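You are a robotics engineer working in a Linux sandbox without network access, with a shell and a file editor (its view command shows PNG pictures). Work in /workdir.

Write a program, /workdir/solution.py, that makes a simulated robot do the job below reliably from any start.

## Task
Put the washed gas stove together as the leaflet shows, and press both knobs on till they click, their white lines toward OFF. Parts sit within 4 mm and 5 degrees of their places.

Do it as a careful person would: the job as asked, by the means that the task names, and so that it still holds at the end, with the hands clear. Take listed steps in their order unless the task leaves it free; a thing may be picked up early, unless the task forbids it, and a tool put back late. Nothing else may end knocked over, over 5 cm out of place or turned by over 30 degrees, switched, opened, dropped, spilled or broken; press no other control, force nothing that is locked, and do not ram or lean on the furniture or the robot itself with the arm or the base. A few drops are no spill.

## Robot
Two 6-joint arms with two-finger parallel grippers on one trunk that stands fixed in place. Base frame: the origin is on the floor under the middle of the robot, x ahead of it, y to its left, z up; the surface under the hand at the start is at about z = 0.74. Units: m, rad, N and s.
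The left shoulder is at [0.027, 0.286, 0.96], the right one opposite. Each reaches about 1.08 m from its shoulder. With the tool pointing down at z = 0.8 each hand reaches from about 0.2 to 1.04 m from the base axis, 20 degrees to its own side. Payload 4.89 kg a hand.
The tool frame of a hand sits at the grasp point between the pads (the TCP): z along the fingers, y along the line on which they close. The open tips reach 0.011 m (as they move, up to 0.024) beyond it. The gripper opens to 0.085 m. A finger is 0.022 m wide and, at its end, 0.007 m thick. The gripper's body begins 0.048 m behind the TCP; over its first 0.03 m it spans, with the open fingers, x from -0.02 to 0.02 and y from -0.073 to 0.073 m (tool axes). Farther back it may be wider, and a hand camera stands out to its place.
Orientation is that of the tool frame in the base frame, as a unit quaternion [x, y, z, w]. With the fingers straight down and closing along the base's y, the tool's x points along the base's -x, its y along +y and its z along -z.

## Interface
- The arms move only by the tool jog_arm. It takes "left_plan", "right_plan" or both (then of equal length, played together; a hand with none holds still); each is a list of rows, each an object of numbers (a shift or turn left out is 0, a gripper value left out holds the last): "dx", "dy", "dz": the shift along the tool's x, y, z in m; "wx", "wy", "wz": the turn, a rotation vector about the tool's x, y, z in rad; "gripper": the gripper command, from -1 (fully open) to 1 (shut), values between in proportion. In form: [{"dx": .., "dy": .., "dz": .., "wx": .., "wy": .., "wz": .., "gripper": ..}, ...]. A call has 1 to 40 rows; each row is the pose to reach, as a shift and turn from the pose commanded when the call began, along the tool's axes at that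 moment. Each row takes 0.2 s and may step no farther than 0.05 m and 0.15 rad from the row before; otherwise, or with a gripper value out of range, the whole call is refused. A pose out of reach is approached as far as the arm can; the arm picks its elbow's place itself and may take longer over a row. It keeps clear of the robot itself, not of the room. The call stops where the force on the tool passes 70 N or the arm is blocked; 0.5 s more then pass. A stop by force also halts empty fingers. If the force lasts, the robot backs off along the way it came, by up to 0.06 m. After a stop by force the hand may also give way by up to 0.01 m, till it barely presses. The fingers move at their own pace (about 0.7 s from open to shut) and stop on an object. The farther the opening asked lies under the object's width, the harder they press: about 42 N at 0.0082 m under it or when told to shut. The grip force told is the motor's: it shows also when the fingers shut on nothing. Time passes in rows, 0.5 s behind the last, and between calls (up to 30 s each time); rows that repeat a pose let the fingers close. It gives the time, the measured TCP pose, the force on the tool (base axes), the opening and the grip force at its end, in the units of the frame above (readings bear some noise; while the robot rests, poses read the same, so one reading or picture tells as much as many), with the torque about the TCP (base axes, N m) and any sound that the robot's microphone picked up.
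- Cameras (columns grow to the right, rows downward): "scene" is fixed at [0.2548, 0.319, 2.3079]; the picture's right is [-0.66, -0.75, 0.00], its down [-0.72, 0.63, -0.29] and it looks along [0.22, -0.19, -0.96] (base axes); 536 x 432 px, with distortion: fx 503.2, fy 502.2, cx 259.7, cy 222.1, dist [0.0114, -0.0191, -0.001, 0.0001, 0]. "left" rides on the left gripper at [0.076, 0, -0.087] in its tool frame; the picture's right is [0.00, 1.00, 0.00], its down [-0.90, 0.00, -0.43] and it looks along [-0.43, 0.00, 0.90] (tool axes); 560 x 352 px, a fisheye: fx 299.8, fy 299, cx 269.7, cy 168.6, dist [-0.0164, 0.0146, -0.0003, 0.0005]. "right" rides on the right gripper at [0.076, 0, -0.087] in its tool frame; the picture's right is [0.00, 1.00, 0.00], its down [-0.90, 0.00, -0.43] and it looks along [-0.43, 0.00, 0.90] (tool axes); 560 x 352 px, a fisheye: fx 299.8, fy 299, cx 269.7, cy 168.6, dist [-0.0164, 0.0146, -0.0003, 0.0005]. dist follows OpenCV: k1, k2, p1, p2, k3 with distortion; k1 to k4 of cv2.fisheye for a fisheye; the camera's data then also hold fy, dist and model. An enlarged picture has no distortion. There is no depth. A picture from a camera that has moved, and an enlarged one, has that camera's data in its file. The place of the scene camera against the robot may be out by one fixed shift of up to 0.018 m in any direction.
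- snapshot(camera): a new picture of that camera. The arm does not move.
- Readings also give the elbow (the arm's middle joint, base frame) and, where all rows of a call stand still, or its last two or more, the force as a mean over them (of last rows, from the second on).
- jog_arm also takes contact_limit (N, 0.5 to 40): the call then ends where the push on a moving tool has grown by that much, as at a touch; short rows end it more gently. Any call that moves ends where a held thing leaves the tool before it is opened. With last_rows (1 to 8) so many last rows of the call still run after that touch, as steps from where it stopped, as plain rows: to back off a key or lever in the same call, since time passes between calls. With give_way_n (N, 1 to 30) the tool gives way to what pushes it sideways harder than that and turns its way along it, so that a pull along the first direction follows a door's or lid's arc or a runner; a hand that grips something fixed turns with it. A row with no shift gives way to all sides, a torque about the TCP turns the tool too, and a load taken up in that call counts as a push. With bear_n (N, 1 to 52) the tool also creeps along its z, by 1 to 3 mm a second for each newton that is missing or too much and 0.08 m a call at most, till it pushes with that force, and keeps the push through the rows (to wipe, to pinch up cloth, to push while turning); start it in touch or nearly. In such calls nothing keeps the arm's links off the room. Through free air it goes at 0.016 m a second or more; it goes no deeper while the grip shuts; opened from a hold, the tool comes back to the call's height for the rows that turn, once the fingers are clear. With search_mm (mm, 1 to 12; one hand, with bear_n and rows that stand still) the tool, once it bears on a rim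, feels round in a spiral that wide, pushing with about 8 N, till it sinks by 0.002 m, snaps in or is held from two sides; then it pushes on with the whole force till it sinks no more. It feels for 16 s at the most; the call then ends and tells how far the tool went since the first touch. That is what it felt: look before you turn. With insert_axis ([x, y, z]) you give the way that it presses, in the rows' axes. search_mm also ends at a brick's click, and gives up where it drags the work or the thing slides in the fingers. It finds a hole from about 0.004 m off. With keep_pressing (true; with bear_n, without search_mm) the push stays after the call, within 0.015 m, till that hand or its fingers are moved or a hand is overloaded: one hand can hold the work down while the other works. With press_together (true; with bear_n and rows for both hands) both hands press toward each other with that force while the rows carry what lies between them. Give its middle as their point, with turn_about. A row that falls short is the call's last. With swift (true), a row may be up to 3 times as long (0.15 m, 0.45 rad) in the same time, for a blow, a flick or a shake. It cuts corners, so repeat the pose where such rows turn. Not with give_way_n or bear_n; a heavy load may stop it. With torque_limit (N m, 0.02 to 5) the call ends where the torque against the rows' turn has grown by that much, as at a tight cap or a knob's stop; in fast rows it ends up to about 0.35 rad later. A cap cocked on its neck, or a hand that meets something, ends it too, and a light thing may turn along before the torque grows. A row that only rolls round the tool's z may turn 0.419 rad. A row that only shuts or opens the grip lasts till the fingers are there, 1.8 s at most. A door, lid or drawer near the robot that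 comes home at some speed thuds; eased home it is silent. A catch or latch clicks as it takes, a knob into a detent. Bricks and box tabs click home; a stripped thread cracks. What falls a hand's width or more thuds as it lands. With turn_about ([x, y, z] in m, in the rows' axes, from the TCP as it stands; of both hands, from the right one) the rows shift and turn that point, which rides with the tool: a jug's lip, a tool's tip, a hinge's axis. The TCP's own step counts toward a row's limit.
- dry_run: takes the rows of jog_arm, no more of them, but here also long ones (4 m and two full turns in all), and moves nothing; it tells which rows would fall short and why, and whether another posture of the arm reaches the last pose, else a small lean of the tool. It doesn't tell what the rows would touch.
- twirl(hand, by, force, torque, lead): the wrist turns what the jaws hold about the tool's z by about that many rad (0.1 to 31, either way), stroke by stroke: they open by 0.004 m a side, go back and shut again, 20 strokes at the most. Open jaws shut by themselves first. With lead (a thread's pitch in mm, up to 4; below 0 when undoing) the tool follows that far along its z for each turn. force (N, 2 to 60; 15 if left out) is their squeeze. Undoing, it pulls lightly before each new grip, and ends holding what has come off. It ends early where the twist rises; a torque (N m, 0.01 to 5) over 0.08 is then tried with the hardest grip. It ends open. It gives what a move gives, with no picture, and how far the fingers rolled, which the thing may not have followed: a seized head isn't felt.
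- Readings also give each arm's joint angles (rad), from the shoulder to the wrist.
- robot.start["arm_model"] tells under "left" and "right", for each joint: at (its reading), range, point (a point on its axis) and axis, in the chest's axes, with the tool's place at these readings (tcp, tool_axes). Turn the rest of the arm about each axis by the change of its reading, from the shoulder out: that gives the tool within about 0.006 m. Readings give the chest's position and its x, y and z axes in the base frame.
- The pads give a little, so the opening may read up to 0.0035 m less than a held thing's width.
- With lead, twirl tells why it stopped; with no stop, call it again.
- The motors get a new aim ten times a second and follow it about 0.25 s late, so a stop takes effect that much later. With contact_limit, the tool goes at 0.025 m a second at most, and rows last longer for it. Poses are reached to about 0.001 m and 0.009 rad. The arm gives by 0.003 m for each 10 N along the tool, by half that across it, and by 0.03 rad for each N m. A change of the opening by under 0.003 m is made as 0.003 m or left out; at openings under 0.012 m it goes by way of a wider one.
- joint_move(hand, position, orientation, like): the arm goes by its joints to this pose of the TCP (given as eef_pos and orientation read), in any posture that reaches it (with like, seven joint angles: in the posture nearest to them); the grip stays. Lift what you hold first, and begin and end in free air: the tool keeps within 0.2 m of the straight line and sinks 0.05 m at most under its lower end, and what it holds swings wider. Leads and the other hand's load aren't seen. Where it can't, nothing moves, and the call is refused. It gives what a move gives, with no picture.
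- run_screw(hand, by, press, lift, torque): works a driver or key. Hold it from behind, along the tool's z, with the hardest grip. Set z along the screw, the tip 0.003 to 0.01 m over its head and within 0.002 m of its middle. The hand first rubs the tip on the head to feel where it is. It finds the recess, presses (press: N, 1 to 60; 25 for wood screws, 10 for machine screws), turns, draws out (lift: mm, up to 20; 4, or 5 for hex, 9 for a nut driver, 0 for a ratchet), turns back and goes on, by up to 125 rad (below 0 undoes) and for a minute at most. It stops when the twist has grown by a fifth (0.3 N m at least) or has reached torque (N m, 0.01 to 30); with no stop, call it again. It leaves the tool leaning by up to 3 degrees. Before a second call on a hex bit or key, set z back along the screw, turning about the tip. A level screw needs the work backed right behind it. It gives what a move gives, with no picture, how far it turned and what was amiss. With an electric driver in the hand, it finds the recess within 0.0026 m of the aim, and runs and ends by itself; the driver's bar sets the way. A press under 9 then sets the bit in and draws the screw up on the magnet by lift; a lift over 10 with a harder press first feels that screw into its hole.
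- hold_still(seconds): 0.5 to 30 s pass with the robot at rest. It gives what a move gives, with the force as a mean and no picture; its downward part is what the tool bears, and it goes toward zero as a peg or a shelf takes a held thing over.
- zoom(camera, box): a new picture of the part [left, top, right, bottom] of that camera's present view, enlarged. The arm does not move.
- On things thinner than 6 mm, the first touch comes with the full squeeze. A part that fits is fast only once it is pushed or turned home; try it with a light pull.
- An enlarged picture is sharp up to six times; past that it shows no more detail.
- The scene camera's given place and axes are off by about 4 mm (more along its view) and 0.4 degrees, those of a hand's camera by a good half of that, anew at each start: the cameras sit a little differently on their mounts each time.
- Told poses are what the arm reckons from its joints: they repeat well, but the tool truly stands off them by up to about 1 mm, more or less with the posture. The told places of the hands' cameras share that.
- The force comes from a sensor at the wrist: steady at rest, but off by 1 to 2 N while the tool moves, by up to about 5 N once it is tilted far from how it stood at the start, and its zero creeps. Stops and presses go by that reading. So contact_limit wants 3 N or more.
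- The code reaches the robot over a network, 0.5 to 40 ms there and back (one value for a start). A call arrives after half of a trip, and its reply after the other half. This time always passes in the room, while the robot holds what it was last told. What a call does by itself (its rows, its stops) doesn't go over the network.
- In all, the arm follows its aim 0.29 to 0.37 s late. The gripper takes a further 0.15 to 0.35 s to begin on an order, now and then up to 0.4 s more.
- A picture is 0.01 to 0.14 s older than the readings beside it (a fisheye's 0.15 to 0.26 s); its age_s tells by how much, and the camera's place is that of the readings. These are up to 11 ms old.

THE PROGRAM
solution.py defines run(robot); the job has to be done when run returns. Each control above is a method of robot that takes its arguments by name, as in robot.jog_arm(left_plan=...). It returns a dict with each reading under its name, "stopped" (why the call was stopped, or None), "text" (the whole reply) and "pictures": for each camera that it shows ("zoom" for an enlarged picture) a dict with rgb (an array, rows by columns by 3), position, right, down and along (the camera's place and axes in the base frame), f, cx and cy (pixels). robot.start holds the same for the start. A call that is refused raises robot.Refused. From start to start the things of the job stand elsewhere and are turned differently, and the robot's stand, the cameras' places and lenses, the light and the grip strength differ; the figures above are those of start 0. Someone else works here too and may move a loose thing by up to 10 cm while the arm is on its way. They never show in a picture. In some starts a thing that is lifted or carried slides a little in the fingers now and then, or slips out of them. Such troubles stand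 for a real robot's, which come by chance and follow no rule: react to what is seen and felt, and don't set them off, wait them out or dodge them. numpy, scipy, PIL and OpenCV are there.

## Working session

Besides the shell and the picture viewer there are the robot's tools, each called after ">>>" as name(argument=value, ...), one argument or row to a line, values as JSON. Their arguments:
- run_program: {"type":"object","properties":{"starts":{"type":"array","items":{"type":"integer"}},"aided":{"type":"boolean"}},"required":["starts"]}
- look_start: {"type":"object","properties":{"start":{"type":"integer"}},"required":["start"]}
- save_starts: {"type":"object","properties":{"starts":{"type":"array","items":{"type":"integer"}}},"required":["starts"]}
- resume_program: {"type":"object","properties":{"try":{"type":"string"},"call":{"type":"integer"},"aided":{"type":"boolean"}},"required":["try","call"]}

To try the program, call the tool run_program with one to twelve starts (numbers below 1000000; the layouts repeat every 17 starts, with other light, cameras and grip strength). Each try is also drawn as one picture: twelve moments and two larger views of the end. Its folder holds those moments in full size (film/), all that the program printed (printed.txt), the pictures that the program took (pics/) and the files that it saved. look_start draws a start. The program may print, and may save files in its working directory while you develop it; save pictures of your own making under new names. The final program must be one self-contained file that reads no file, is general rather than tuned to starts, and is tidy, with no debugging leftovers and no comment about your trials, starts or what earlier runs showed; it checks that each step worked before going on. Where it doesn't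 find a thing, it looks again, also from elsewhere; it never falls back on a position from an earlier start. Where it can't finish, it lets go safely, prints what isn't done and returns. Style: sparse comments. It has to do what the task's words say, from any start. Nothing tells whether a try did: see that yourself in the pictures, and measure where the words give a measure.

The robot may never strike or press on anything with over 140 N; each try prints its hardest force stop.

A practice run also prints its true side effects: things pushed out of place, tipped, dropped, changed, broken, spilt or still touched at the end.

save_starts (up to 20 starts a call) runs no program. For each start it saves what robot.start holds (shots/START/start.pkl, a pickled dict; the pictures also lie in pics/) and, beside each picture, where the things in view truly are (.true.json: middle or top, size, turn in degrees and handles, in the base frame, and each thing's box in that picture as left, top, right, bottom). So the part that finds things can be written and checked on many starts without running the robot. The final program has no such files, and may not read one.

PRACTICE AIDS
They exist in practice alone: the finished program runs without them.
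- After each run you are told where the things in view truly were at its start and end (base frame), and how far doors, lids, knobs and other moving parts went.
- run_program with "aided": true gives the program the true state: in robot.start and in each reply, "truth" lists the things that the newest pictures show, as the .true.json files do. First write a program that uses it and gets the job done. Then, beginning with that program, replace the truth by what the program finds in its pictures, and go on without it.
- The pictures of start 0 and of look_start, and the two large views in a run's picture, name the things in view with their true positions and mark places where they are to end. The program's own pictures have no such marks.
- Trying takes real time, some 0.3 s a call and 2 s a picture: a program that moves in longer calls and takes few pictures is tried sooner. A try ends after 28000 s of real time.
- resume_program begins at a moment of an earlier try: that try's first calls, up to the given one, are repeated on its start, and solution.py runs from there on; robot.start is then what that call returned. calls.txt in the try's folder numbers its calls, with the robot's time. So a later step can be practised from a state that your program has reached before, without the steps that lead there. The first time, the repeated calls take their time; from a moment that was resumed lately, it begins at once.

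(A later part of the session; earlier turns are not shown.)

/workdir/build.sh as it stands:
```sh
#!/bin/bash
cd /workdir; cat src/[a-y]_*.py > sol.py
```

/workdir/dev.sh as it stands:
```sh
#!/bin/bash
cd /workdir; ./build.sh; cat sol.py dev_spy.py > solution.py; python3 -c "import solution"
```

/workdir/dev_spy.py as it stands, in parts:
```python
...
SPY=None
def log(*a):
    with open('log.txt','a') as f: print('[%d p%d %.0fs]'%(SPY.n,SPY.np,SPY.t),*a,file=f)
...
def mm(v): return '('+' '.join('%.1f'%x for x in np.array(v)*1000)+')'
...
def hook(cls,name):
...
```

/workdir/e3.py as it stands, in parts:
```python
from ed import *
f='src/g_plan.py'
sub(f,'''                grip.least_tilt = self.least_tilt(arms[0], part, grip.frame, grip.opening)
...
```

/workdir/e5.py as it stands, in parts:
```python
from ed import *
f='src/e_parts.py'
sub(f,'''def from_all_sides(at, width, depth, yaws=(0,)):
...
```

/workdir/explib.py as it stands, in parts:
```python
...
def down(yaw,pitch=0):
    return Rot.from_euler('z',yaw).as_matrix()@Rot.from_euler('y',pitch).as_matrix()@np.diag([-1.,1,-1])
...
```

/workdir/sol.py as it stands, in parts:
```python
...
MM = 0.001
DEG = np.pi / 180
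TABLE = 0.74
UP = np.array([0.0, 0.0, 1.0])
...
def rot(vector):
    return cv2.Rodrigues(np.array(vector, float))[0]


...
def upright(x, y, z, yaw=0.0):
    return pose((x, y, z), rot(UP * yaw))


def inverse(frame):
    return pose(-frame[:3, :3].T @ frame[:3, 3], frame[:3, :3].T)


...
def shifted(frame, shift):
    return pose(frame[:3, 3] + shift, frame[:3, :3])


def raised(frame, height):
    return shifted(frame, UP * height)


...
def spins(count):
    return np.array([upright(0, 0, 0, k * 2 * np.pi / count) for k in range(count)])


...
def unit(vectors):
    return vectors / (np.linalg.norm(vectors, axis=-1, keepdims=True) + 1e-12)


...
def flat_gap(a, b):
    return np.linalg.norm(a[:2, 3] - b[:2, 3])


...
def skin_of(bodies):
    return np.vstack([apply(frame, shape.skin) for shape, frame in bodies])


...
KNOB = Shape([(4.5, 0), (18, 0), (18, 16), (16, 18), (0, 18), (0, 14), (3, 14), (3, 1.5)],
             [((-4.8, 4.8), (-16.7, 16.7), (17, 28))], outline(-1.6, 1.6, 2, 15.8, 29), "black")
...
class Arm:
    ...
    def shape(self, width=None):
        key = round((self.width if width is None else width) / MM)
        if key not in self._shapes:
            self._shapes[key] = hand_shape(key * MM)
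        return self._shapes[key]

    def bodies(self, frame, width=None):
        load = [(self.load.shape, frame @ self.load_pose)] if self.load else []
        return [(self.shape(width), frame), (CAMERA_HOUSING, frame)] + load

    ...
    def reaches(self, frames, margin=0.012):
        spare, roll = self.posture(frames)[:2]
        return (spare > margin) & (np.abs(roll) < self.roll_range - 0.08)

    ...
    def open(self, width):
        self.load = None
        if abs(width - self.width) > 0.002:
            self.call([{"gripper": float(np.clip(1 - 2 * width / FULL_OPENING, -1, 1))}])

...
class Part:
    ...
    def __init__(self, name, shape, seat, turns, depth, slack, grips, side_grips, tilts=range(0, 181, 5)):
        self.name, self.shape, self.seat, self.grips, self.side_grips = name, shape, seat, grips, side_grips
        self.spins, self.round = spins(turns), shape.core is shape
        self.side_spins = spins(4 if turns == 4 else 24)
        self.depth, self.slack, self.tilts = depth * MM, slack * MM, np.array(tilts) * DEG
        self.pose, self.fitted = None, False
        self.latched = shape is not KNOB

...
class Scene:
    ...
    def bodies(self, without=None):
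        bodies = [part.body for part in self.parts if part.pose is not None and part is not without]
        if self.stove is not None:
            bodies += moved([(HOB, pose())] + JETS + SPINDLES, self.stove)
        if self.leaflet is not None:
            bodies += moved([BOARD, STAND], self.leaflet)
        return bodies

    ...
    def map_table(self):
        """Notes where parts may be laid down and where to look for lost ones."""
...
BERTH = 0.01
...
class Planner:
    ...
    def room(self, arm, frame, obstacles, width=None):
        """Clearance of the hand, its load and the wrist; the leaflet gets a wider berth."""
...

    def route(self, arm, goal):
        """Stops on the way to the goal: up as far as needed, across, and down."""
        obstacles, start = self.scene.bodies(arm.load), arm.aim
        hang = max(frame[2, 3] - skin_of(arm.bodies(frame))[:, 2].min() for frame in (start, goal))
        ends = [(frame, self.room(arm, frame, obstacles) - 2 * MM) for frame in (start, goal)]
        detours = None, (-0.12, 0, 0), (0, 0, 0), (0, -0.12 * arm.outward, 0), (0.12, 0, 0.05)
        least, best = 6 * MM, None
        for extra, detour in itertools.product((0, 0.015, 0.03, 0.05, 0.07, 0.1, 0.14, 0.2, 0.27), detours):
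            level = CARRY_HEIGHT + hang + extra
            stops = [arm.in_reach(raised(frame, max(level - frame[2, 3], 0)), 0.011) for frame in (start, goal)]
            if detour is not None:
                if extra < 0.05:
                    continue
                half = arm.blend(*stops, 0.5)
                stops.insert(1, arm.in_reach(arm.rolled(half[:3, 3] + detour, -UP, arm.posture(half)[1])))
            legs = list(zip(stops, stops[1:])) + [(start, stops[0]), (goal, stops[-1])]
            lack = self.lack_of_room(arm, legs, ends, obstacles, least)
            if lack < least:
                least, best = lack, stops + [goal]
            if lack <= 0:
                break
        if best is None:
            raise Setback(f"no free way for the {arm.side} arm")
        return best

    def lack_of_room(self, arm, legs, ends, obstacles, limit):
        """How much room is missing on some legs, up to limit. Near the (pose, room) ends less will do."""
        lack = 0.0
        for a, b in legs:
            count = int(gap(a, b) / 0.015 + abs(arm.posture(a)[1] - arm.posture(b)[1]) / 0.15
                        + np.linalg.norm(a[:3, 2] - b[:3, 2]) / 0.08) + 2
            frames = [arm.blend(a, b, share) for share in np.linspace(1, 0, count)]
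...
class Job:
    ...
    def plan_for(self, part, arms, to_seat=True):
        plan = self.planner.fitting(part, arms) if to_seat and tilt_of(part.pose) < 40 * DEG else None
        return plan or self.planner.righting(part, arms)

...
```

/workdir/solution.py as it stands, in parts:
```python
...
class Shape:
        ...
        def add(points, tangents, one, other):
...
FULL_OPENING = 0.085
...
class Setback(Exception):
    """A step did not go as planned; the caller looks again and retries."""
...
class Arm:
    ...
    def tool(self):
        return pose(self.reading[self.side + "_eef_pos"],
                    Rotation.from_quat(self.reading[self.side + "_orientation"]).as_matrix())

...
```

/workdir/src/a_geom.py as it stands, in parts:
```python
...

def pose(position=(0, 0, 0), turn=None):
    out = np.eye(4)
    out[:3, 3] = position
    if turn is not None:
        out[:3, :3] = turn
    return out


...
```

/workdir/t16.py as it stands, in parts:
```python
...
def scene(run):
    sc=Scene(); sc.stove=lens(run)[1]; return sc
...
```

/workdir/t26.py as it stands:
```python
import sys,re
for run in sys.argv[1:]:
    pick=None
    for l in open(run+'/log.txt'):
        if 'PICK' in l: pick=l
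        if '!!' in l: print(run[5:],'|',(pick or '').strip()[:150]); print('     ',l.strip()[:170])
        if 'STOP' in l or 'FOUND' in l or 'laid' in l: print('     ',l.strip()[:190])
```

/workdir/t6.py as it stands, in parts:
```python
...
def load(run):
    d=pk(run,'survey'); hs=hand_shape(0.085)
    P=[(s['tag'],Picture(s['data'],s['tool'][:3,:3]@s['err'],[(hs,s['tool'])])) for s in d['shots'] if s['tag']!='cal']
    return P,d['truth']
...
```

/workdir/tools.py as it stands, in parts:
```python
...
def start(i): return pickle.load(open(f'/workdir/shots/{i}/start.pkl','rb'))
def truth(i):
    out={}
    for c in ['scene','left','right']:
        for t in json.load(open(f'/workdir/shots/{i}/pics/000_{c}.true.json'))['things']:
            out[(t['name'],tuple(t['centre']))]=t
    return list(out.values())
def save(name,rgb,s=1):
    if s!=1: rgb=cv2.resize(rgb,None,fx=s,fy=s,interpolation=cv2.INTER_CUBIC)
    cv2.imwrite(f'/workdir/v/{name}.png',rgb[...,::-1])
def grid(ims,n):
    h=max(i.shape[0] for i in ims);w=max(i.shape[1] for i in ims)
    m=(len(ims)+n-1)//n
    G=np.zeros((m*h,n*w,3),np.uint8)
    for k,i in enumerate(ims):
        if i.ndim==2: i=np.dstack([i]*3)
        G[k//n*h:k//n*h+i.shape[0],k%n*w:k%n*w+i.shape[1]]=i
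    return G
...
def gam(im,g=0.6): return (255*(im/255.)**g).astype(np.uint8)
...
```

>>> run_program(
  starts=[476008,578014],
  aided=true,
)

```text
start 476008: the program ran to its end; ended at 498 s after 337 calls; force stops 0; side effects: none; picture: runs/055_start476008/film.png
truly, at the start (base frame, m): gas stove middle [0.645, 0.009, 0.783], turned -88.0 degrees; large drip pan middle [0.533, 0.338, 0.748], turned 172.0 degrees; large burner base middle [0.524, 0.512, 0.753], turned 175.0 degrees; large flame ring middle [0.609, 0.495, 0.749], turned -107.0 degrees; large burner cap middle [0.634, 0.617, 0.748], turned 158.0 degrees; large pan support middle [0.843, 0.369, 0.771], turned -102.0 degrees; small drip pan middle [0.575, -0.359, 0.748], turned -84.0 degrees; small burner base middle [0.512, -0.466, 0.753], turned 171.0 degrees; small flame ring middle [0.933, -0.378, 0.749], turned 26.0 degrees; small burner cap middle [0.588, -0.488, 0.748], turned -155.0 degrees; small pan support middle [0.735, -0.353, 0.771], turned 71.0 degrees; stove knob middle [0.912, 0.57, 0.754], turned 1.0 degrees; stove knob middle [0.801, -0.494, 0.754], turned -57.0 degrees
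truly, at the end (base frame, m): gas stove middle [0.645, 0.009, 0.783], turned -88.0 degrees; large drip pan middle [0.533, 0.335, 0.748], turned 171.0 degrees; large burner base middle [0.56, 0.408, 0.764], turned 113.0 degrees; large flame ring middle [0.604, 0.504, 0.749], turned -115.0 degrees; large burner cap middle [0.643, 0.694, 0.748], turned -176.0 degrees; large pan support middle [0.843, 0.369, 0.771], turned -102.0 degrees; small drip pan middle [0.575, -0.359, 0.748], turned -84.0 degrees; small burner base middle [0.518, -0.438, 0.76], turned 158.0 degrees; small flame ring middle [0.924, -0.404, 0.749], turned 26.0 degrees; small burner cap middle [0.591, -0.453, 0.748], turned 160.0 degrees; small pan support middle [0.735, -0.353, 0.771], turned 71.0 degrees; stove knob middle [0.912, 0.57, 0.754], turned 1.0 degrees; stove knob middle [0.801, -0.494, 0.754], turned -57.0 degrees
large burner base h12:[ 4 -6  0] t0; h20:[-13  20   0] t0; (empty); h30:[-26 -75   0] t0; h45:[6 4 0] t0; h60:[30 37  0] t0; h80:[ 35 -84  11] t157
small burner base h12:[0 7 0] t0; h20:[ 6 21  7] t63
large flame ring h12:[-4  6  0] t0; h20:[-3 13  0] t0; h30:[-10  -7   0] t0; h45:[0 0 0] t0; h60:[9 3 0] t0; h80:[0 0 0] t0; h80:[ 3 -6  0] t0
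small flame ring h12:[0 1 0] t0; h20:[6 9 0] t0; right arm stopped: stopped in row 4 (right hand): the held thing left ; h30:[-1 -1  0] t0; h45:[ 3 -4  0] t0; h60:[0 0 0] t0; h80:[-13  -8   0] t0; h80:[ -4 -23   0] t0
large burner cap h12:[-1  3  0] t0; h20:[-2  5  0] t0; h30:[0 2 0] t0; h45:[ 1 -3  0] t0; h60:[11 70  0] t180
small burner cap h12:[0 0 0] t0; h20:[-4 -8  0] t0; h30:[ 7 43  0] t180

start 578014: the program ran to its end; ended at 594 s after 403 calls; force stops 0; side effects: none; picture: runs/055_start578014/film.png
truly, at the start (base frame, m): gas stove middle [0.603, 0.011, 0.783], turned -88.0 degrees; large drip pan middle [0.642, 0.37, 0.748], turned -17.0 degrees; large burner base middle [0.464, 0.474, 0.753], turned -60.0 degrees; large flame ring middle [0.431, 0.345, 0.749], turned -175.0 degrees; large burner cap middle [0.751, 0.6, 0.748], turned -116.0 degrees; large pan support middle [0.831, 0.431, 0.771], turned -85.0 degrees; small drip pan middle [0.439, -0.459, 0.748], turned 13.0 degrees; small burner base middle [0.608, -0.392, 0.753], turned -11.0 degrees; small flame ring middle [0.491, -0.587, 0.749], turned -55.0 degrees; small burner cap middle [0.5, -0.286, 0.748], turned 20.0 degrees; small pan support middle [0.791, -0.33, 0.771], turned -16.0 degrees; stove knob middle [0.675, 0.53, 0.754], turned -111.0 degrees; stove knob middle [0.71, -0.625, 0.754], turned -17.0 degrees
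truly, at the end (base frame, m): gas stove middle [0.603, 0.011, 0.783], turned -88.0 degrees; large drip pan middle [0.642, 0.37, 0.748], turned -17.0 degrees; large burner base middle [0.441, 0.607, 0.753], turned 69.0 degrees; large flame ring middle [0.418, 0.361, 0.749], turned -159.0 degrees; large burner cap middle [0.751, 0.677, 0.748], turned 134.0 degrees; large pan support middle [0.831, 0.431, 0.771], turned -85.0 degrees; small drip pan middle [0.439, -0.459, 0.748], turned 13.0 degrees; small burner base middle [0.6, -0.4, 0.76], turned -36.0 degrees; small flame ring middle [0.456, -0.669, 0.749], turned 17.0 degrees; small burner cap middle [0.519, -0.243, 0.748], turned -64.0 degrees; small pan support middle [0.791, -0.33, 0.771], turned -16.0 degrees; stove knob middle [0.675, 0.53, 0.754], turned -111.0 degrees; stove knob middle [0.71, -0.625, 0.754], turned -17.0 degrees
large burner base h12:[-3  5  0] t0; h20:[ 5 -5  0] t0; h30:[-6  9  0] t0; h45:[ 1 12  0] t0; h60:[-12 -16   0] t0; h80:[ 8 30  0] t0; h80:[-16  98   0] t180
small burner base h12:[ 0 -2  0] t0; h20:[3 2 0] t0; h30:[ 8 11  0] t0; h45:[-14 -18   0] t0; h60:[-5 -1  7] t63
large flame ring h12:[-3  5  0] t0; h20:[1 0 0] t0; h30:[-10  -7   0] t0; h45:[ 4 11  0] t0; h60:[-5  3  0] t0; h80:[-4  1  0] t0; h80:[4 3 0] t0
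small flame ring h12:[0 0 0] t0; h20:[3 5 0] t0; h30:[-3 -1  0] t0; h45:[ -7 -12   0] t0; h60:[3 9 0] t0; h80:[ -9 -27   0] t0; h80:[-22 -56   0] t180
large burner cap h12:[ 2 -7  0] t0; h20:[-4 11  0] t0; h30:[-2  2  0] t0; h45:[0 0 0] t0; h60:[ 4 71  0] t180
small burner cap h12:[-1 -1  0] t0; h20:[2 0 0] t0; h30:[0 5 0] t0; right arm stopped: stopped in row 3 (right hand): the held thing left ; h45:[1 0 0] t0; h60:[17 39  0] t180
```

```bash
cd /workdir && cp sol.py solution.py; grep -n "def map_table" -A24 src/f_scene.py; grep -n "def bodies" -A16 src/f_scene.py; grep -n "def stands_on_table" -A4 src/*.py; grep -n "def clearance" -A16 src/a_geom.py; grep -n "def flat_gap" -A3 src/a_geom.py; ls runs/050_start1026 runs/050_start374002
```

```text
253:    def map_table(self):
254-        """Notes where parts may be laid down and where to look for lost ones."""
255-        places = np.array([part.pose[:3, 3] for part in self.parts if part.pose is not None] + [self.stove[:3, 3]])
256-        for side in (places[:-1][places[:-1, 1] > 0], places[:-1][places[:-1, 1] < 0]):
257-            self.spots += [(np.linalg.norm((a + b) / 2 - side.mean(0)), (a + b) / 2)
258-                           for a, b in itertools.combinations_with_replacement(side, 2)]
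259-        front, back = places[:, 0].min() - 0.02, places[:, 0].max() + 0.08
260-        right, left = self.wall + 0.22, max(places[:, 1].max() + 0.05, self.wall + 1.4)
261-        self.tiles = [np.array([x, y, TABLE]) for x in np.linspace(front, back, 3) for y in np.linspace(right, left, 6)]
262-        if self.leaflet is None:
263-            self.leaflet = upright(back + 0.04, (right + left) / 2, TABLE, -90 * DEG)
264-
265-    def forget_moved(self, pictures):
266-        """Drops the places of loose parts that the pictures no longer show there."""
267-        for part in self.parts:
268-            if part.pose is not None and not part.fitted:
269-                match = self.examine(part, part.pose, pictures)
270-                if match.count and match.score < 0.35:
271-                    part.pose = None
66:    def bodies(self, without=None):
67-        bodies = [part.body for part in self.parts if part.pose is not None and part is not without]
68-        if self.stove is not None:
69-            bodies += moved([(HOB, pose())] + JETS + SPINDLES, self.stove)
70-        if self.leaflet is not None:
71-            bodies += moved([BOARD, STAND], self.leaflet)
72-        return bodies
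73-
74-    def find_leaflet(self, picture):
75-        headings = [upright(0, 0, TABLE, yaw * DEG) for yaw in range(-126, -53, 4)]
76-        matches = [fit([BOARD], frame, [picture], (15, 15, 0, 0, 0, 3), self.bodies())
77-                   for _, frame in scan([BOARD], headings, picture, (0.8, 1.3, -0.45, 0.45), sharpest=3.5)]
78-        matches = [match for match in matches if match.score > 0.5 and match.count > 60]
79-        if matches:
80-            self.leaflet = max(matches, key=lambda match: match.score).pose
81-        return bool(matches)
82-
src/f_scene.py:45:def stands_on_table(frame):
src/f_scene.py-46-    return tilt_of(frame) < 4 * DEG and abs(frame[2, 3] - TABLE) < 3 * MM
src/f_scene.py-47-
src/f_scene.py-48-
src/f_scene.py-49-class Scene:
269:def clearance(bodies, obstacles, enough=0.03):
270-    """The least room between two sets of bodies, up to enough."""
271-    room, skin = enough, skin_of(bodies)
272-    low, high = skin.min(0) - enough, skin.max(0) + enough
273-    for shape, frame in obstacles:
274-        middle = apply(frame, shape.middle)
275-        if np.linalg.norm(middle - np.clip(middle, low, high)) < shape.reach:
276-            room = min(room, distance_to([(shape, frame)], skin).min())
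277-            points = apply(frame, shape.skin)
278-            points = points[((points > low) & (points < high)).all(1)]
279-            if len(points):
280-                room = min(room, distance_to(bodies, points).min())
281-    return room
282-
97:def flat_gap(a, b):
98-    return np.linalg.norm(a[:2, 3] - b[:2, 3])
99-
100-
runs/050_start1026:
calls.txt
film
film.png
log.txt
pics
printed.txt
solution.py
state_138.pkl
state_216.pkl
state_331.pkl

runs/050_start374002:
calls.txt
film
film.png
log.txt
pics
printed.txt
solution.py
state_123.pkl
state_182.pkl
```

```bash
cd /workdir && python3 - <<'EOF'
import tools,numpy as np,cv2
ims=[]
for i in range(17):
    s=tools.start(i); p=s['pictures']['scene']
    xs,ys=np.meshgrid(np.arange(1.35,0.2,-0.005),np.arange(1.0,-1.0,-0.005),indexing='ij')
    P=np.stack([xs,ys,0*xs+0.74],-1).reshape(-1,3)
    R=np.array([p['right'],p['down'],p['along']]); C=(P-p['position'])@R.T
    uv=cv2.projectPoints(C,np.zeros(3),np.zeros(3),np.array([[p['f'],0,p['cx']],[0,p.get('fy',p['f']),p['cy']],[0,0,1]]),np.array(p.get('dist',[0]*5)))[0].reshape(*xs.shape,2).astype('f4')
    im=cv2.remap(np.array(p['rgb'],np.uint8),uv[...,0],uv[...,1],cv2.INTER_LINEAR)
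    cv2.putText(im,str(i),(4,18),0,.6,(255,0,0),2); ims.append(tools.gam(im))
tools.save('a',tools.grid(ims[:16],4))
EOF
```

```text
(no output)
```

View /workdir/v/a.png

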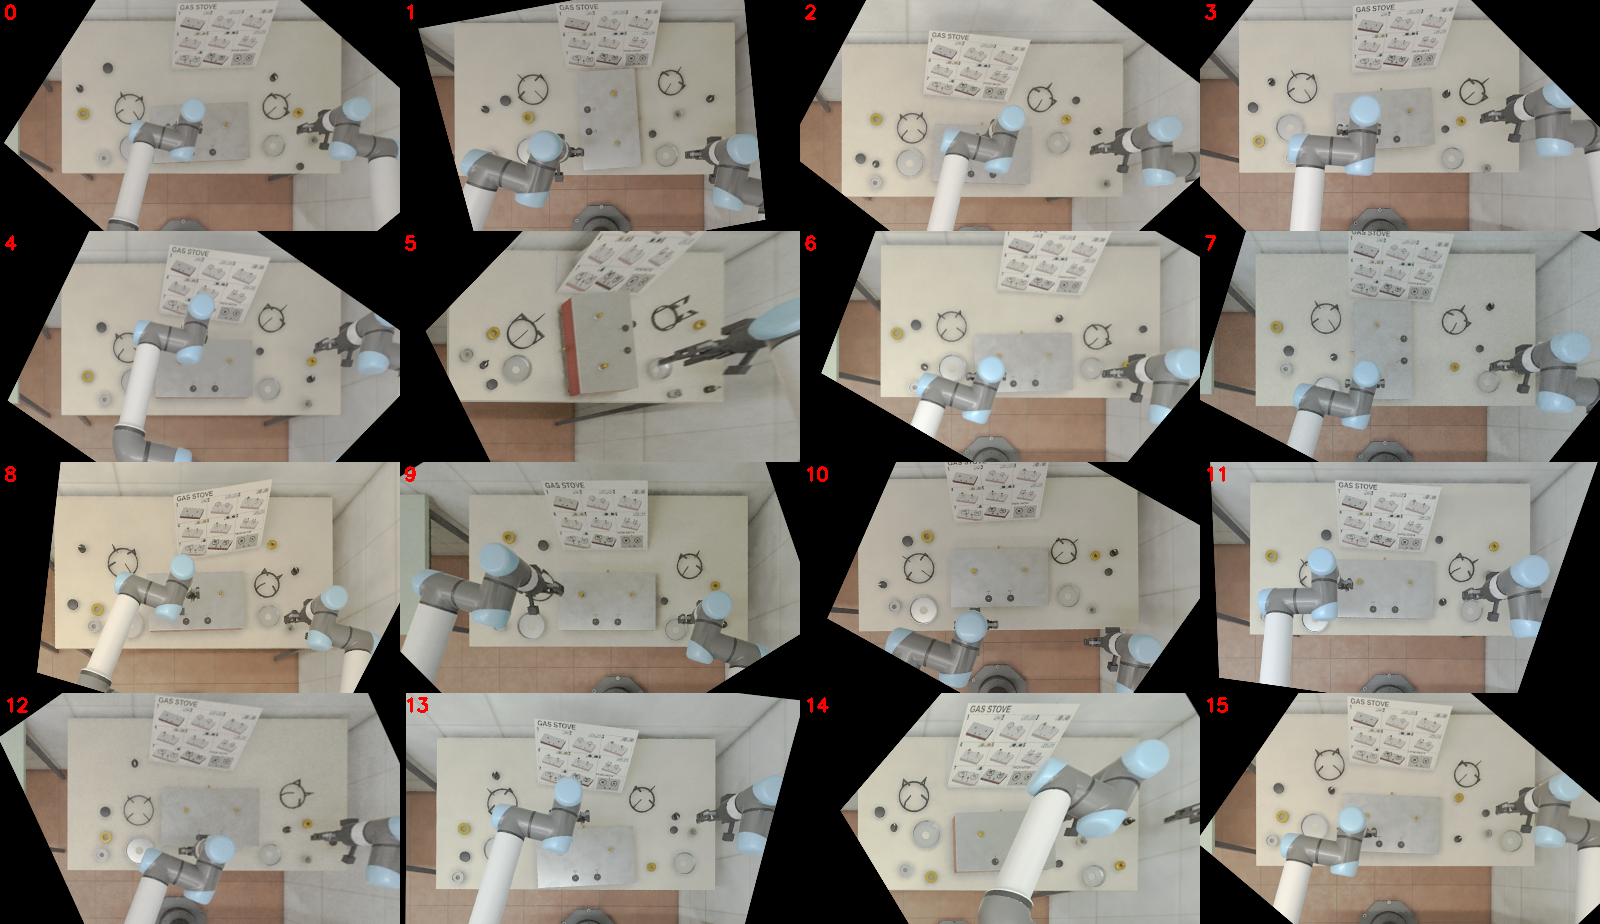

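```bash
cd /workdir && python3 - <<'EOF'
p='src/f_scene.py'; s=open(p).read()
s=s.replace('''    def forget_moved(self, pictures):''','''    def inset(self, frame):
        """How far a pose lies inside the part of the table that is known to be there."""
        offsets = (frame[:3, 3] - self.tiles)[:, :2]
        return min(offsets.max(0).min(), -offsets.min(0).max())

    def forget_moved(self, pictures):''')
open(p,'w').write(s)
p='src/g_plan.py'; s=open(p).read()
s=s.replace('''    def route(self, arm, goal):
        """Stops on the way to the goal: up as far as needed, across, and down."""
        obstacles, start = self.scene.bodies(arm.load), arm.aim
''','''    def route(self, arm, goal):
        if arm.load and arm.load.rolls and skin_of(arm.bodies(arm.aim))[:, 2].min() < TABLE + 5 * MM:
            with contextlib.suppress(Setback):
                stops = self.low_way(arm, goal)
                if stops:
                    return stops + self.high_way(arm, stops[-1], goal)
        return self.high_way(arm, arm.aim, goal)

    def low_way(self, arm, goal):
        """Stops that keep a load just over the table while near its edges: from higher up it could bounce off."""
        obstacles, start = self.scene.bodies(arm.load), arm.aim
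        ahead = unit((goal - start)[:3, 3] * (1, 1, 0))

        def worth(frame):
            return self.scene.inset(frame) - 0.25 * flat_gap(start, frame) - 0.45 * flat_gap(frame, goal) - frame[2, 3]

        most, best = worth(start), None
        for height, turn in itertools.product((0.02, 0.042), range(-80, 81, 20)):
            lifted = raised(start, height)
            for length in np.arange(0, flat_gap(start, goal), 0.015):
                frame = shifted(lifted, rot(UP * turn * DEG) @ ahead * length)
                if not arm.reaches(frame) or self.room(arm, frame, obstacles) < BERTH + 3 * MM:
                    break
                if worth(frame) > most:
                    most, best = worth(frame), [lifted, frame]
        return best

    def high_way(self, arm, start, goal):
        """Stops on the way to the goal: up as far as needed, across, and down."""
        obstacles = self.scene.bodies(arm.load)
''')
open(p,'w').write(s)
p='src/e_parts.py'; s=open(p).read()
s=s.replace('''        self.spins, self.round = spins(turns), shape.core is shape
''','''        self.spins, self.round, self.rolls = spins(turns), shape.core is shape, shape.radius < 0.04
''')
open(p,'w').write(s)
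EOF
./build.sh; cat > t27.py <<'EOF'
import sys,time,numpy as np,tools,sol
from sol import *
from multiprocessing import Pool
def one(i):
    class R: start=tools.start(i); Refused=Exception
    j=Job(R); sc=j.scene; T=tools.truth(i); kn=[t for t in T if 'knob' in t['name']]; kn.sort(key=lambda t:-t['centre'][1])
    by={t['name']:t for t in T}
    t=by['gas stove']; sc.stove=upright(*t['centre'][:2],TABLE,t['yaw']*DEG)
    for p in sc.parts:
        t=(kn.pop(0) if kn else None) if p.shape is KNOB else by.get(p.name)
        if t: p.pose=upright(*t['centre'][:2],TABLE,t['yaw']*DEG)
    sc.wall=sc.stove[1,3]-0.8
    sc.map_table(); out=[]
    for p in sc.parts:
        if p.pose is not None and p.rolls:
            plan=j.plan_for(p,j.arms); arm=plan.arm; arm.aim=plan.pick; arm.load=p; arm.load_pose=inverse(plan.pick)@p.pose
            arm.reading=dict(arm.reading); arm.reading[arm.side+'_width']=plan.grip.width
            goal=raised(plan.place,p.depth+0.02); t0=time.process_time()
            low=j.planner.low_way(arm,goal); dt=time.process_time()-t0
            r=j.planner.route(arm,goal); used=low and np.allclose(r[0],low[0])
            out.append('%s %d>%s'%(p.name[0]+p.name.split()[-1],sc.inset(plan.pick)*100,'%d h%d l%d'%(sc.inset(low[1])*100,(low[0]-plan.pick)[2,3]*1000+.5,flat_gap(*low)*100) if used else '-' if not low else 'X'))
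            arm.load=None
        p.pose=sc.stove@p.seat; p.fitted=True
    return '%d %s %.1fs'%(i,' | '.join(out),dt)
for l in Pool(4).map(one,range(17)): print(l)
EOF
python3 t27.py
```

```text
0 lbase 5>18 h20 l19 | sbase 1>18 h20 l25 | lring 6>18 h20 l11 | sring 8>12 h42 l4 | lcap 8>23 h20 l38 | scap 2>25 h42 l32 | lknob 5>26 h20 l25 | sknob 12>27 h20 l19 0.6s
1 lbase 3>20 h20 l38 | sbase 23>- | lring 22>23 h20 l7 | sring 2>19 h20 l37 | lcap 14>23 h20 l11 | scap 14>- | lknob 5>22 h20 l41 | sknob 8>23 h20 l28 0.7s
2 lbase 2>18 h20 l23 | sbase -3>25 h20 l37 | lring 12>20 h42 l10 | sring 15>24 h20 l13 | lcap 5>17 h42 l31 | scap 8>23 h20 l23 | lknob 11>25 h20 l25 | sknob 0>25 h20 l29 0.6s
3 lbase 7>26 h42 l25 | sbase 2>25 h42 l31 | lring 8>25 h20 l20 | sring 19>26 h20 l7 | lcap 5>24 h42 l34 | scap 21>25 h20 l4 | lknob 7>24 h20 l31 | sknob 14>26 h20 l11 0.4s
4 lbase 4>20 h20 l22 | sbase 2>23 h20 l29 | lring 5>18 h20 l23 | sring 3>22 h20 l23 | lcap 11>13 h20 l4 | scap 24>- | lknob 14>17 h20 l2 | sknob 3>24 h20 l25 0.5s
5 lbase 5>22 h42 l17 | sbase 1>23 h20 l26 | lring 16>22 h42 l8 | sring 1>24 h20 l32 | lcap 6>19 h20 l29 | scap 12>23 h42 l11 | lknob 14>24 h20 l20 | sknob -4>23 h20 l44 0.6s
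6 lbase 2>20 h42 l29 | sbase 3>18 h20 l22 | lring 5>18 h20 l17 | sring 5>20 h42 l16 | lcap 11>20 h20 l13 | scap -2>13 h42 l16 | lknob 12>22 h20 l20 | sknob 7>12 h42 l10 0.3s
7 lbase 12>25 h20 l23 | sbase -10>24 h20 l49 | lring 8>24 h20 l17 | sring 12>25 h20 l17 | lcap 14>25 h20 l11 | scap 8>24 h20 l26 | lknob 18>25 h20 l8 | sknob 3>22 h20 l38 0.5s
8 lbase 3>25 h42 l25 | sbase 2>16 h20 l20 | lring 11>22 h20 l14 | sring 8>19 h20 l28 | lcap 5>23 h20 l23 | scap 8>13 h20 l17 | lknob 9>25 h20 l26 | sknob 7>25 h20 l23 0.6s
9 lbase 5>21 h42 l20 | sbase 2>23 h42 l29 | lring 8>21 h20 l20 | sring 4>22 h20 l22 | lcap 11>22 h20 l20 | scap 18>28 h20 l10 | lknob 5>28 h20 l26 | sknob 0>27 h20 l35 0.5s
10 lbase 4>12 h20 l20 | sbase 2>21 h42 l25 | lring 8>12 h20 l7 | sring 10>18 h42 l13 | lcap 10>12 h20 l19 | scap 3>20 h20 l22 | lknob 5>21 h20 l29 | sknob 0>21 h20 l22 0.5s
11 lbase 2>11 h20 l28 | sbase 6>14 h42 l11 | lring 7>20 h42 l16 | sring 3>14 h20 l16 | lcap 7>17 h20 l11 | scap 10>25 h42 l14 | lknob 14>25 h20 l22 | sknob 10>16 h20 l5 0.2s
12 lbase 3>14 h20 l22 | sbase 2>27 h42 l32 | lring 9>17 h42 l16 | sring 8>22 h42 l20 | lcap 9>18 h42 l8 | scap -4>20 h42 l35 | lknob 8>28 h20 l20 | sknob 16>27 h20 l14 0.5s
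13 lbase 2>24 h20 l40 | sbase 4>28 h42 l26 | lring 7>30 h42 l40 | sring 7>28 h42 l20 | lcap 8>24 h20 l32 | scap 13>28 h20 l16 | lknob 7>30 h20 l28 | sknob 12>27 h20 l16 0.6s
14 lbase 5>24 h20 l22 | sbase 17>23 h20 l8 | lring 2>24 h42 l22 | sring -1>23 h20 l31 | lcap 5>24 h42 l29 | scap 8>24 h20 l16 | lknob 12>24 h20 l23 | sknob -5>19 h20 l28 0.6s
15 lbase 2>19 h20 l31 | sbase 5>23 h42 l23 | lring 10>21 h20 l22 | sring 23>- | lcap 8>22 h20 l16 | scap 10>22 h20 l16 | lknob 20>23 h20 l2 | sknob 3>23 h20 l20 0.4s
16 lbase 5>21 h42 l43 | sbase 6>21 h20 l28 | lring 8>14 h20 l7 | sring 8>23 h42 l14 | lcap 14>22 h42 l8 | scap 7>22 h20 l17 | lknob 24>- | sknob 11>24 h20 l17 0.4s
```

```bash
cd /workdir && cat >> dev_spy.py <<'EOF'
@hook(Planner,'low_way')
def _(pl,r,arm,goal): log('  low',r and (mm(r[1][:3,3]-arm.aim[:3,3]),'inset %.2f>%.2f'%(pl.scene.inset(arm.aim),pl.scene.inset(r[1]))))
EOF
./dev.sh
```

```text
(no output)
```

>>> run_program(
  starts=[595015,374002,340000,357001,493009,1026],
  aided=true,
)

```text
start 595015: the program ran to its end; ended at 742 s after 357 calls; force stops 0; side effects: none; picture: runs/056_start595015/film.png
truly, at the start (base frame, m): gas stove middle [0.679, 0.04, 0.783], turned -92.0 degrees; large drip pan middle [0.662, 0.416, 0.748], turned 177.0 degrees; large burner base middle [0.593, 0.624, 0.753], turned 120.0 degrees; large flame ring middle [0.713, 0.574, 0.749], turned 80.0 degrees; large burner cap middle [0.854, 0.593, 0.748], turned -174.0 degrees; large pan support middle [0.972, 0.342, 0.771], turned 4.0 degrees; small drip pan middle [0.595, -0.565, 0.748], turned -111.0 degrees; small burner base middle [0.629, -0.445, 0.753], turned 15.0 degrees; small flame ring middle [0.808, -0.303, 0.749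], turned -15.0 degrees; small burner cap middle [0.733, -0.438, 0.748], turned -97.0 degrees; small pan support middle [0.926, -0.344, 0.771], turned 179.0 degrees; stove knob middle [0.843, 0.331, 0.754], turned -139.0 degrees; stove knob middle [0.604, -0.299, 0.754], turned -143.0 degrees
truly, at the end (base frame, m): gas stove middle [0.679, 0.04, 0.783], turned -92.0 degrees; large drip pan middle [0.702, 0.157, 0.816], turned 158.0 degrees; large burner base middle [0.703, 0.157, 0.825], turned 73.0 degrees; large flame ring middle [0.702, 0.157, 0.84], turned 33.0 degrees; large burner cap middle [0.703, 0.157, 0.85], turned 154.0 degrees; large pan support middle [0.703, 0.156, 0.84], turned 178.0 degrees; small drip pan middle [0.694, -0.078, 0.816], turned -69.0 degrees; small burner base middle [0.694, -0.079, 0.825], turned 43.0 degrees; small flame ring middle [0.694, -0.079, 0.84], turned -2.0 degrees; small burner cap middle [0.695, -0.079, 0.85], turned -67.0 degrees; small pan support middle [0.694, -0.078, 0.84], turned -92.0 degrees; stove knob middle [0.572, 0.096, 0.825], turned -92.0 degrees; stove knob middle [0.568, -0.008, 0.825], turned -92.0 degrees
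The stove is put together.

start 374002: the program ran to its end; ended at 613 s after 322 calls; force stops 0; side effects: none; picture: runs/056_start374002/film.png
truly, at the start (base frame, m): gas stove middle [0.578, 0.122, 0.783], turned -92.0 degrees; large drip pan middle [0.535, 0.469, 0.748], turned -88.0 degrees; large burner base middle [0.435, 0.64, 0.753], turned -93.0 degrees; large flame ring middle [0.751, 0.636, 0.749], turned -149.0 degrees; large burner cap middle [0.556, 0.714, 0.748], turned -117.0 degrees; large pan support middle [0.708, 0.458, 0.771], turned -86.0 degrees; small drip pan middle [0.634, -0.266, 0.748], turned -66.0 degrees; small burner base middle [0.43, -0.494, 0.753], turned 26.0 degrees; small flame ring middle [0.749, -0.303, 0.749], turned -100.0 degrees; small burner cap middle [0.844, -0.351, 0.748], turned -99.0 degrees; small pan support middle [0.851, -0.177, 0.771], turned -75.0 degrees; stove knob middle [0.529, 0.637, 0.754], turned 57.0 degrees; stove knob middle [0.692, -0.459, 0.754], turned 120.0 degrees; leaflet middle [0.954, 0.185, 0.873], turned -96.0 degrees
truly, at the end (base frame, m): gas stove middle [0.578, 0.122, 0.783], turned -92.0 degrees; large drip pan middle [0.599, 0.24, 0.816], turned -106.0 degrees; large burner base middle [0.6, 0.239, 0.825], turned -137.0 degrees; large flame ring middle [0.6, 0.24, 0.84], turned 179.0 degrees; large burner cap middle [0.6, 0.24, 0.85], turned -168.0 degrees; large pan support middle [0.6, 0.24, 0.84], turned 178.0 degrees; small drip pan middle [0.592, 0.004, 0.816], turned -38.0 degrees; small burner base middle [0.593, 0.004, 0.825], turned 81.0 degrees; small flame ring middle [0.592, 0.004, 0.84], turned -72.0 degrees; small burner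 cap middle [0.592, 0.004, 0.85], turned -72.0 degrees; small pan support middle [0.593, 0.004, 0.84], turned -2.0 degrees; stove knob middle [0.47, 0.177, 0.825], turned -92.0 degrees; stove knob middle [0.467, 0.074, 0.825], turned -92.0 degrees
The stove is put together.

start 340000: the program ran to its end; ended at 647 s after 333 calls; force stops 0; side effects: none; picture: runs/056_start340000/film.png
truly, at the start (base frame, m): gas stove middle [0.667, 0.026, 0.783], turned -87.0 degrees; large drip pan middle [0.592, 0.352, 0.748], turned -90.0 degrees; large burner base middle [0.541, 0.496, 0.753], turned -100.0 degrees; large flame ring middle [0.761, 0.599, 0.749], turned -50.0 degrees; large burner cap middle [0.989, 0.478, 0.748], turned 75.0 degrees; large pan support middle [0.788, 0.369, 0.771], turned -101.0 degrees; small drip pan middle [0.605, -0.349, 0.748], turned -163.0 degrees; small burner base middle [0.631, -0.543, 0.753], turned 177.0 degrees; small flame ring middle [0.769, -0.471, 0.749], turned 113.0 degrees; small burner cap middle [0.502, -0.481, 0.748], turned -47.0 degrees; small pan support middle [0.8, -0.358, 0.771], turned -92.0 degrees; stove knob middle [0.887, 0.617, 0.754], turned -29.0 degrees; stove knob middle [0.943, -0.348, 0.754], turned 105.0 degrees
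truly, at the end (base frame, m): gas stove middle [0.667, 0.026, 0.783], turned -87.0 degrees; large drip pan middle [0.68, 0.145, 0.816], turned -99.0 degrees; large burner base middle [0.681, 0.145, 0.825], turned -145.0 degrees; large flame ring middle [0.681, 0.146, 0.84], turned -87.0 degrees; large burner cap middle [0.68, 0.145, 0.85], turned 47.0 degrees; large pan support middle [0.681, 0.146, 0.84], turned -178.0 degrees; small drip pan middle [0.691, -0.091, 0.816], turned -144.0 degrees; small burner base middle [0.691, -0.091, 0.825], turned -135.0 degrees; small flame ring middle [0.692, -0.091, 0.84], turned 161.0 degrees; small burner cap middle [0.692, -0.091, 0.85], turned 2.0 degrees; small pan support middle [0.691, -0.091, 0.84], turned 3.0 degrees; stove knob middle [0.555, 0.073, 0.825], turned -88.0 degrees; stove knob middle [0.56, -0.031, 0.825], turned -87.0 degrees
The stove is put together.

start 357001: the program ran to its end; ended at 614 s after 327 calls; force stops 0; side effects: none; picture: runs/056_start357001/film.png
truly, at the start (base frame, m): gas stove middle [0.734, -0.067, 0.783], turned -176.0 degrees; large drip pan middle [0.588, 0.332, 0.748], turned -110.0 degrees; large burner base middle [0.561, 0.523, 0.753], turned 177.0 degrees; large flame ring middle [0.755, 0.342, 0.749], turned 149.0 degrees; large burner cap middle [0.838, 0.453, 0.748], turned 149.0 degrees; large pan support middle [0.895, 0.319, 0.771], turned -89.0 degrees; small drip pan middle [0.563, -0.34, 0.748], turned 82.0 degrees; small burner base middle [0.766, -0.395, 0.753], turned 117.0 degrees; small flame ring middle [0.548, -0.602, 0.749], turned 66.0 degrees; small burner cap middle [0.67, -0.272, 0.748], turned -10.0 degrees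; small pan support middle [0.926, -0.365, 0.771], turned 103.0 degrees; stove knob middle [0.796, 0.553, 0.754], turned -22.0 degrees; stove knob middle [0.844, -0.559, 0.754], turned 45.0 degrees
truly, at the end (base frame, m): gas stove middle [0.734, -0.067, 0.783], turned -176.0 degrees; large drip pan middle [0.853, -0.078, 0.816], turned -120.0 degrees; large burner base middle [0.852, -0.078, 0.825], turned 122.0 degrees; large flame ring middle [0.852, -0.078, 0.84], turned 123.0 degrees; large burner cap middle [0.851, -0.077, 0.85], turned 140.0 degrees; large pan support middle [0.852, -0.077, 0.84], turned -176.0 degrees; small drip pan middle [0.617, -0.093, 0.816], turned 101.0 degrees; small burner base middle [0.617, -0.093, 0.825], turned 152.0 degrees; small flame ring middle [0.616, -0.093, 0.84], turned 115.0 degrees; small burner cap middle [0.616, -0.093, 0.85], turned -37.0 degrees; small pan support middle [0.617, -0.093, 0.84], turned -176.0 degrees; stove knob middle [0.778, 0.045, 0.825], turned -176.0 degrees; stove knob middle [0.675, 0.038, 0.825], turned -176.0 degrees
The stove is put together.

start 493009: the program ran to its end; ended at 610 s after 322 calls; force stops 0; side effects: none; picture: runs/056_start493009/film.png
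truly, at the start (base frame, m): gas stove middle [0.642, -0.04, 0.783], turned -90.0 degrees; large drip pan middle [0.522, 0.345, 0.748], turned -91.0 degrees; large burner base middle [0.521, 0.499, 0.753], turned -170.0 degrees; large flame ring middle [0.96, 0.454, 0.749], turned -42.0 degrees; large burner cap middle [0.922, 0.285, 0.748], turned 129.0 degrees; large pan support middle [0.721, 0.305, 0.771], turned -169.0 degrees; small drip pan middle [0.504, -0.375, 0.748], turned 47.0 degrees; small burner base middle [0.482, -0.536, 0.753], turned 2.0 degrees; small flame ring middle [0.722, -0.571, 0.749], turned -90.0 degrees; small burner cap middle [0.645, -0.317, 0.748], turned 126.0 degrees; small pan support middle [0.822, -0.444, 0.771], turned 9.0 degrees; stove knob middle [0.616, 0.558, 0.754], turned -3.0 degrees; stove knob middle [0.529, -0.612, 0.754], turned -29.0 degrees
truly, at the end (base frame, m): gas stove middle [0.642, -0.04, 0.783], turned -90.0 degrees; large drip pan middle [0.66, 0.078, 0.816], turned -120.0 degrees; large burner base middle [0.66, 0.079, 0.825], turned 146.0 degrees; large flame ring middle [0.66, 0.078, 0.84], turned -72.0 degrees; large burner cap middle [0.659, 0.078, 0.85], turned 114.0 degrees; large pan support middle [0.66, 0.078, 0.84], turned -180.0 degrees; small drip pan middle [0.66, -0.158, 0.816], turned 61.0 degrees; small burner base middle [0.659, -0.158, 0.825], turned 44.0 degrees; small flame ring middle [0.66, -0.158, 0.84], turned -45.0 degrees; small burner cap middle [0.66, -0.158, 0.85], turned -143.0 degrees; small pan support middle [0.661, -0.157, 0.84], turned 90.0 degrees; stove knob middle [0.532, 0.012, 0.825], turned -90.0 degrees; stove knob middle [0.532, -0.092, 0.825], turned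 -90.0 degrees
The stove is put together.

start 1026: the program ran to its end; ended at 737 s after 369 calls; force stops 0; side effects: none; picture: runs/056_start1026/film.png
truly, at the start (base frame, m): gas stove middle [0.695, -0.091, 0.783], turned -88.0 degrees; large drip pan middle [0.664, 0.251, 0.748], turned -91.0 degrees; large burner base middle [0.567, 0.435, 0.753], turned 107.0 degrees; large flame ring middle [0.834, 0.526, 0.749], turned 128.0 degrees; large burner cap middle [0.877, 0.431, 0.748], turned -114.0 degrees; large pan support middle [0.872, 0.256, 0.771], turned -82.0 degrees; small drip pan middle [0.665, -0.441, 0.748], turned 60.0 degrees; small burner base middle [0.584, -0.57, 0.753], turned 141.0 degrees; small flame ring middle [0.678, -0.62, 0.749], turned 32.0 degrees; small burner cap middle [0.861, -0.697, 0.748], turned -179.0 degrees; small pan support middle [0.823, -0.467, 0.771], turned -179.0 degrees; stove knob middle [0.669, 0.389, 0.754], turned 146.0 degrees; stove knob middle [0.911, -0.279, 0.754], turned -26.0 degrees
truly, at the end (base frame, m): gas stove middle [0.695, -0.091, 0.783], turned -88.0 degrees; large drip pan middle [0.709, 0.028, 0.816], turned -73.0 degrees; large burner base middle [0.709, 0.027, 0.825], turned 64.0 degrees; large flame ring middle [0.709, 0.027, 0.84], turned 81.0 degrees; large burner cap middle [0.709, 0.027, 0.85], turned -156.0 degrees; large pan support middle [0.71, 0.028, 0.84], turned -88.0 degrees; small drip pan middle [0.718, -0.207, 0.816], turned 93.0 degrees; small burner base middle [0.717, -0.208, 0.825], turned 171.0 degrees; small flame ring middle [0.717, -0.208, 0.84], turned 65.0 degrees; small burner cap middle [0.717, -0.208, 0.85], turned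 -146.0 degrees; small pan support middle [0.719, -0.207, 0.84], turned -88.0 degrees; stove knob middle [0.583, -0.042, 0.825], turned -88.0 degrees; stove knob middle [0.587, -0.146, 0.825], turned -87.0 degrees
The stove is put together.
```

```bash
cd /workdir && python3 t26.py runs/056_* | grep -v "it sank" | sed 's/; the commanded pose is now the measured one//' | cut -c1-140; grep -h " low " runs/056_start595015/log.txt runs/056_start374002/log.txt | cut -d']' -f2 | tr -d "'"; grep -c "it sank" runs/056_*/log.txt; grep -B6 -A3 "it sank" runs/050_start1027/log.txt | cut -c1-150
```

```text
      [48 p22 106s] STOP stopped in row 11 (left hand): the held thing left the tool [array([0.661, 0.269, 0.865])]
056_start1026 | [47 p22 103s] PICK large drip pan left cost 0.3/0.0 roll (-7.4 0.7) w 3.1 F 42.2 at (646.1 318.1 768.4) fit 0.67 err(-0.8 -2
      [48 p22 106s] !! go Setback the large drip pan slipped out of the fingers lastfit 0.67
      [58 p26 146s] FOUND large drip pan (667.0 244.7 748.0) tilt 0 err(0.0 -0.3 0.0) tilt 0.0/0
056_start1026 | [47 p22 103s] PICK large drip pan left cost 0.3/0.0 roll (-7.4 0.7) w 3.1 F 42.2 at (646.1 318.1 768.4) fit 0.67 err(-0.8 -2
      [65 p27 158s] !! pick_up Setback touched something on the way to the large drip pan lastfit 0.71
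      [75 p31 199s] FOUND large drip pan (590.2 265.8 748.0) tilt 0 err(0.2 -0.2 0.0) tilt 0.0/0
056_start595015 | 
      [44 p20 96s] !! pick_up Setback missed the large drip pan lastfit 0.72
      [54 p24 136s] FOUND large drip pan (721.9 463.9 748.0) tilt 0 err(-0.1 -0.1 0.0) tilt 0.0/0
      [243 p61 487s] STOP stopped in row 15 (right hand): the held thing left the tool [array([ 0.867, -0.261,  0.944])]
056_start595015 | [242 p61 483s] PICK small pan support right cost 1.3/0.0 roll (40.5 -24.3) w 4.8 F 35.5 at (952.6 -372.3 813.3) fit 0.84 e
      [243 p61 487s] !! go Setback the small pan support slipped out of the fingers lastfit 0.84
      [253 p65 531s] FOUND small pan support (871.9 -297.5 771.3) tilt 0 err(-0.1 -0.5 0.3) tilt 0.0/0 dyaw 0.6
   low ((221.9 -283.5 42.0), inset 0.02>0.24)
   low ((181.2 133.4 42.0), inset 0.06>0.24)
   low ((82.0 -176.9 20.0), inset 0.10>0.22)
   low None
   low ((-43.8 -190.0 20.0), inset 0.08>0.24)
   low ((82.9 106.5 20.0), inset 0.14>0.24)
   low ((-27.5 -12.0 20.0), inset 0.21>0.24)
   low ((205.3 44.3 20.0), inset 0.03>0.24)
   low ((189.9 -170.2 42.0), inset 0.02>0.21)
   low ((240.5 287.7 20.0), inset -0.02>0.26)
   low ((-58.9 -86.9 42.0), inset 0.13>0.21)
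   low ((-75.5 93.3 20.0), inset 0.17>0.26)
   low ((55.3 -279.6 42.0), inset 0.05>0.20)
   low ((-177.7 138.0 20.0), inset 0.09>0.26)
   low ((140.1 -194.9 20.0), inset 0.12>0.26)
   low ((-3.8 300.0 20.0), inset 0.02>0.24)
runs/056_start1026/log.txt:1
runs/056_start340000/log.txt:1
runs/056_start357001/log.txt:0
runs/056_start374002/log.txt:0
runs/056_start493009/log.txt:0
runs/056_start595015/log.txt:1
[287 p68 535s]   inserted (0.4 0.1 -0.1)
[290 p69 540s]   check 0.84 n669 (0.5 -0.6 -0.7) (-0.0 -0.1 -0.2) err(-0.6 0.4 -0.3) tilt 0.1/0 dyaw -0.4
[298 p70 558s] PICK large burner's knob left cost 1.2/0.0 roll (62.9 63.9) w 9.9 F 50.5 at (710.3 317.2 782.9) fit 0.76 err(0.3 0.2 -1.0) tilt 0.0/0 d
[300 p71 567s]   seat 0.75 n373 (1.6 -0.1 0.3) view (0.5 -25.2 35.7)
[302 p72 569s]   load 0.74 n347 shift (-0.5 0.5 -0.2) turn (0.2 0.5 -0.3) err(0.3 -0.2 -0.2) tilt 0.5/0 dyaw -0.2
[307 p72 575s]   feel True (0.5 0.3 12.9) [ 0.2 -0.8  0.9]
[308 p72 581s] STOP stopped in row 8 (left hand): it sank and bears again, or is held from two sides; the commanded pose is now the measured [array([ 
[308 p72 581s]   inserted (0.1 -0.7 1.5)
[311 p72 588s] SOUND heard snap
[315 p72 592s]   press True [ 2. -1.  5.]
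```

```bash
cd /workdir && ls *.py *.sh | tr '\n' ' '; cat > dev_letgo.py <<'EOF'

_rng=None; _done=set()
_call=Arm.call
def _dropping(arm, rows, **o):
    global _rng
    if _rng is None: _rng=np.random.default_rng(int(abs(SPY.start['pictures']['left']['f'])*1000))
    part=arm.load
    if part and part.rolls and not o and len(rows)>12 and part.name not in _done and arm.tool[2,3]<0.8:
        _done.add(part.name)
        if 'base' in part.name or _rng.random()<0.5:
            k=int(_rng.integers(1,len(rows)-3))
            rows=[dict(r) for r in rows[:k+4]]
            rows[k]['gripper']=float(1-2*(arm.width+0.008)/FULL_OPENING)
            arm.load=None
            _call(arm,rows)
            arm.aim=arm.tool; part.pose=arm.tool@arm.load_pose
            log('!! LETGO',part.name,'row',k,'at',mm(part.middle))
            raise Setback('let go')
    return _call(arm,rows,**o)
Arm.call=_dropping
EOF
./dev.sh; cat dev_letgo.py >> solution.py
```

```text
build.sh dev.sh dev_collect.py dev_drop.py dev_lens.py dev_off.py dev_probe.py dev_room.py dev_spy.py dev_toss.py drop.sh e1.py e10.py e11.py e2.py e3.py e4.py e5.py e6.py e7.py e8.py e9.py ed.py explib.py meas.py ortho.py probe_knob.py probe_slip.py show.sh sol.py solution.py t1.py t10.py t11.py t12.py t13.py t14.py t15.py t16.py t17.py t18.py t19.py t2.py t20.py t21.py t22.py t23.py t24.py t25.py t26.py t27.py t3.py t4.py t5.py t6.py t7.py t8.py t9.py tools.py toss.sh 
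```

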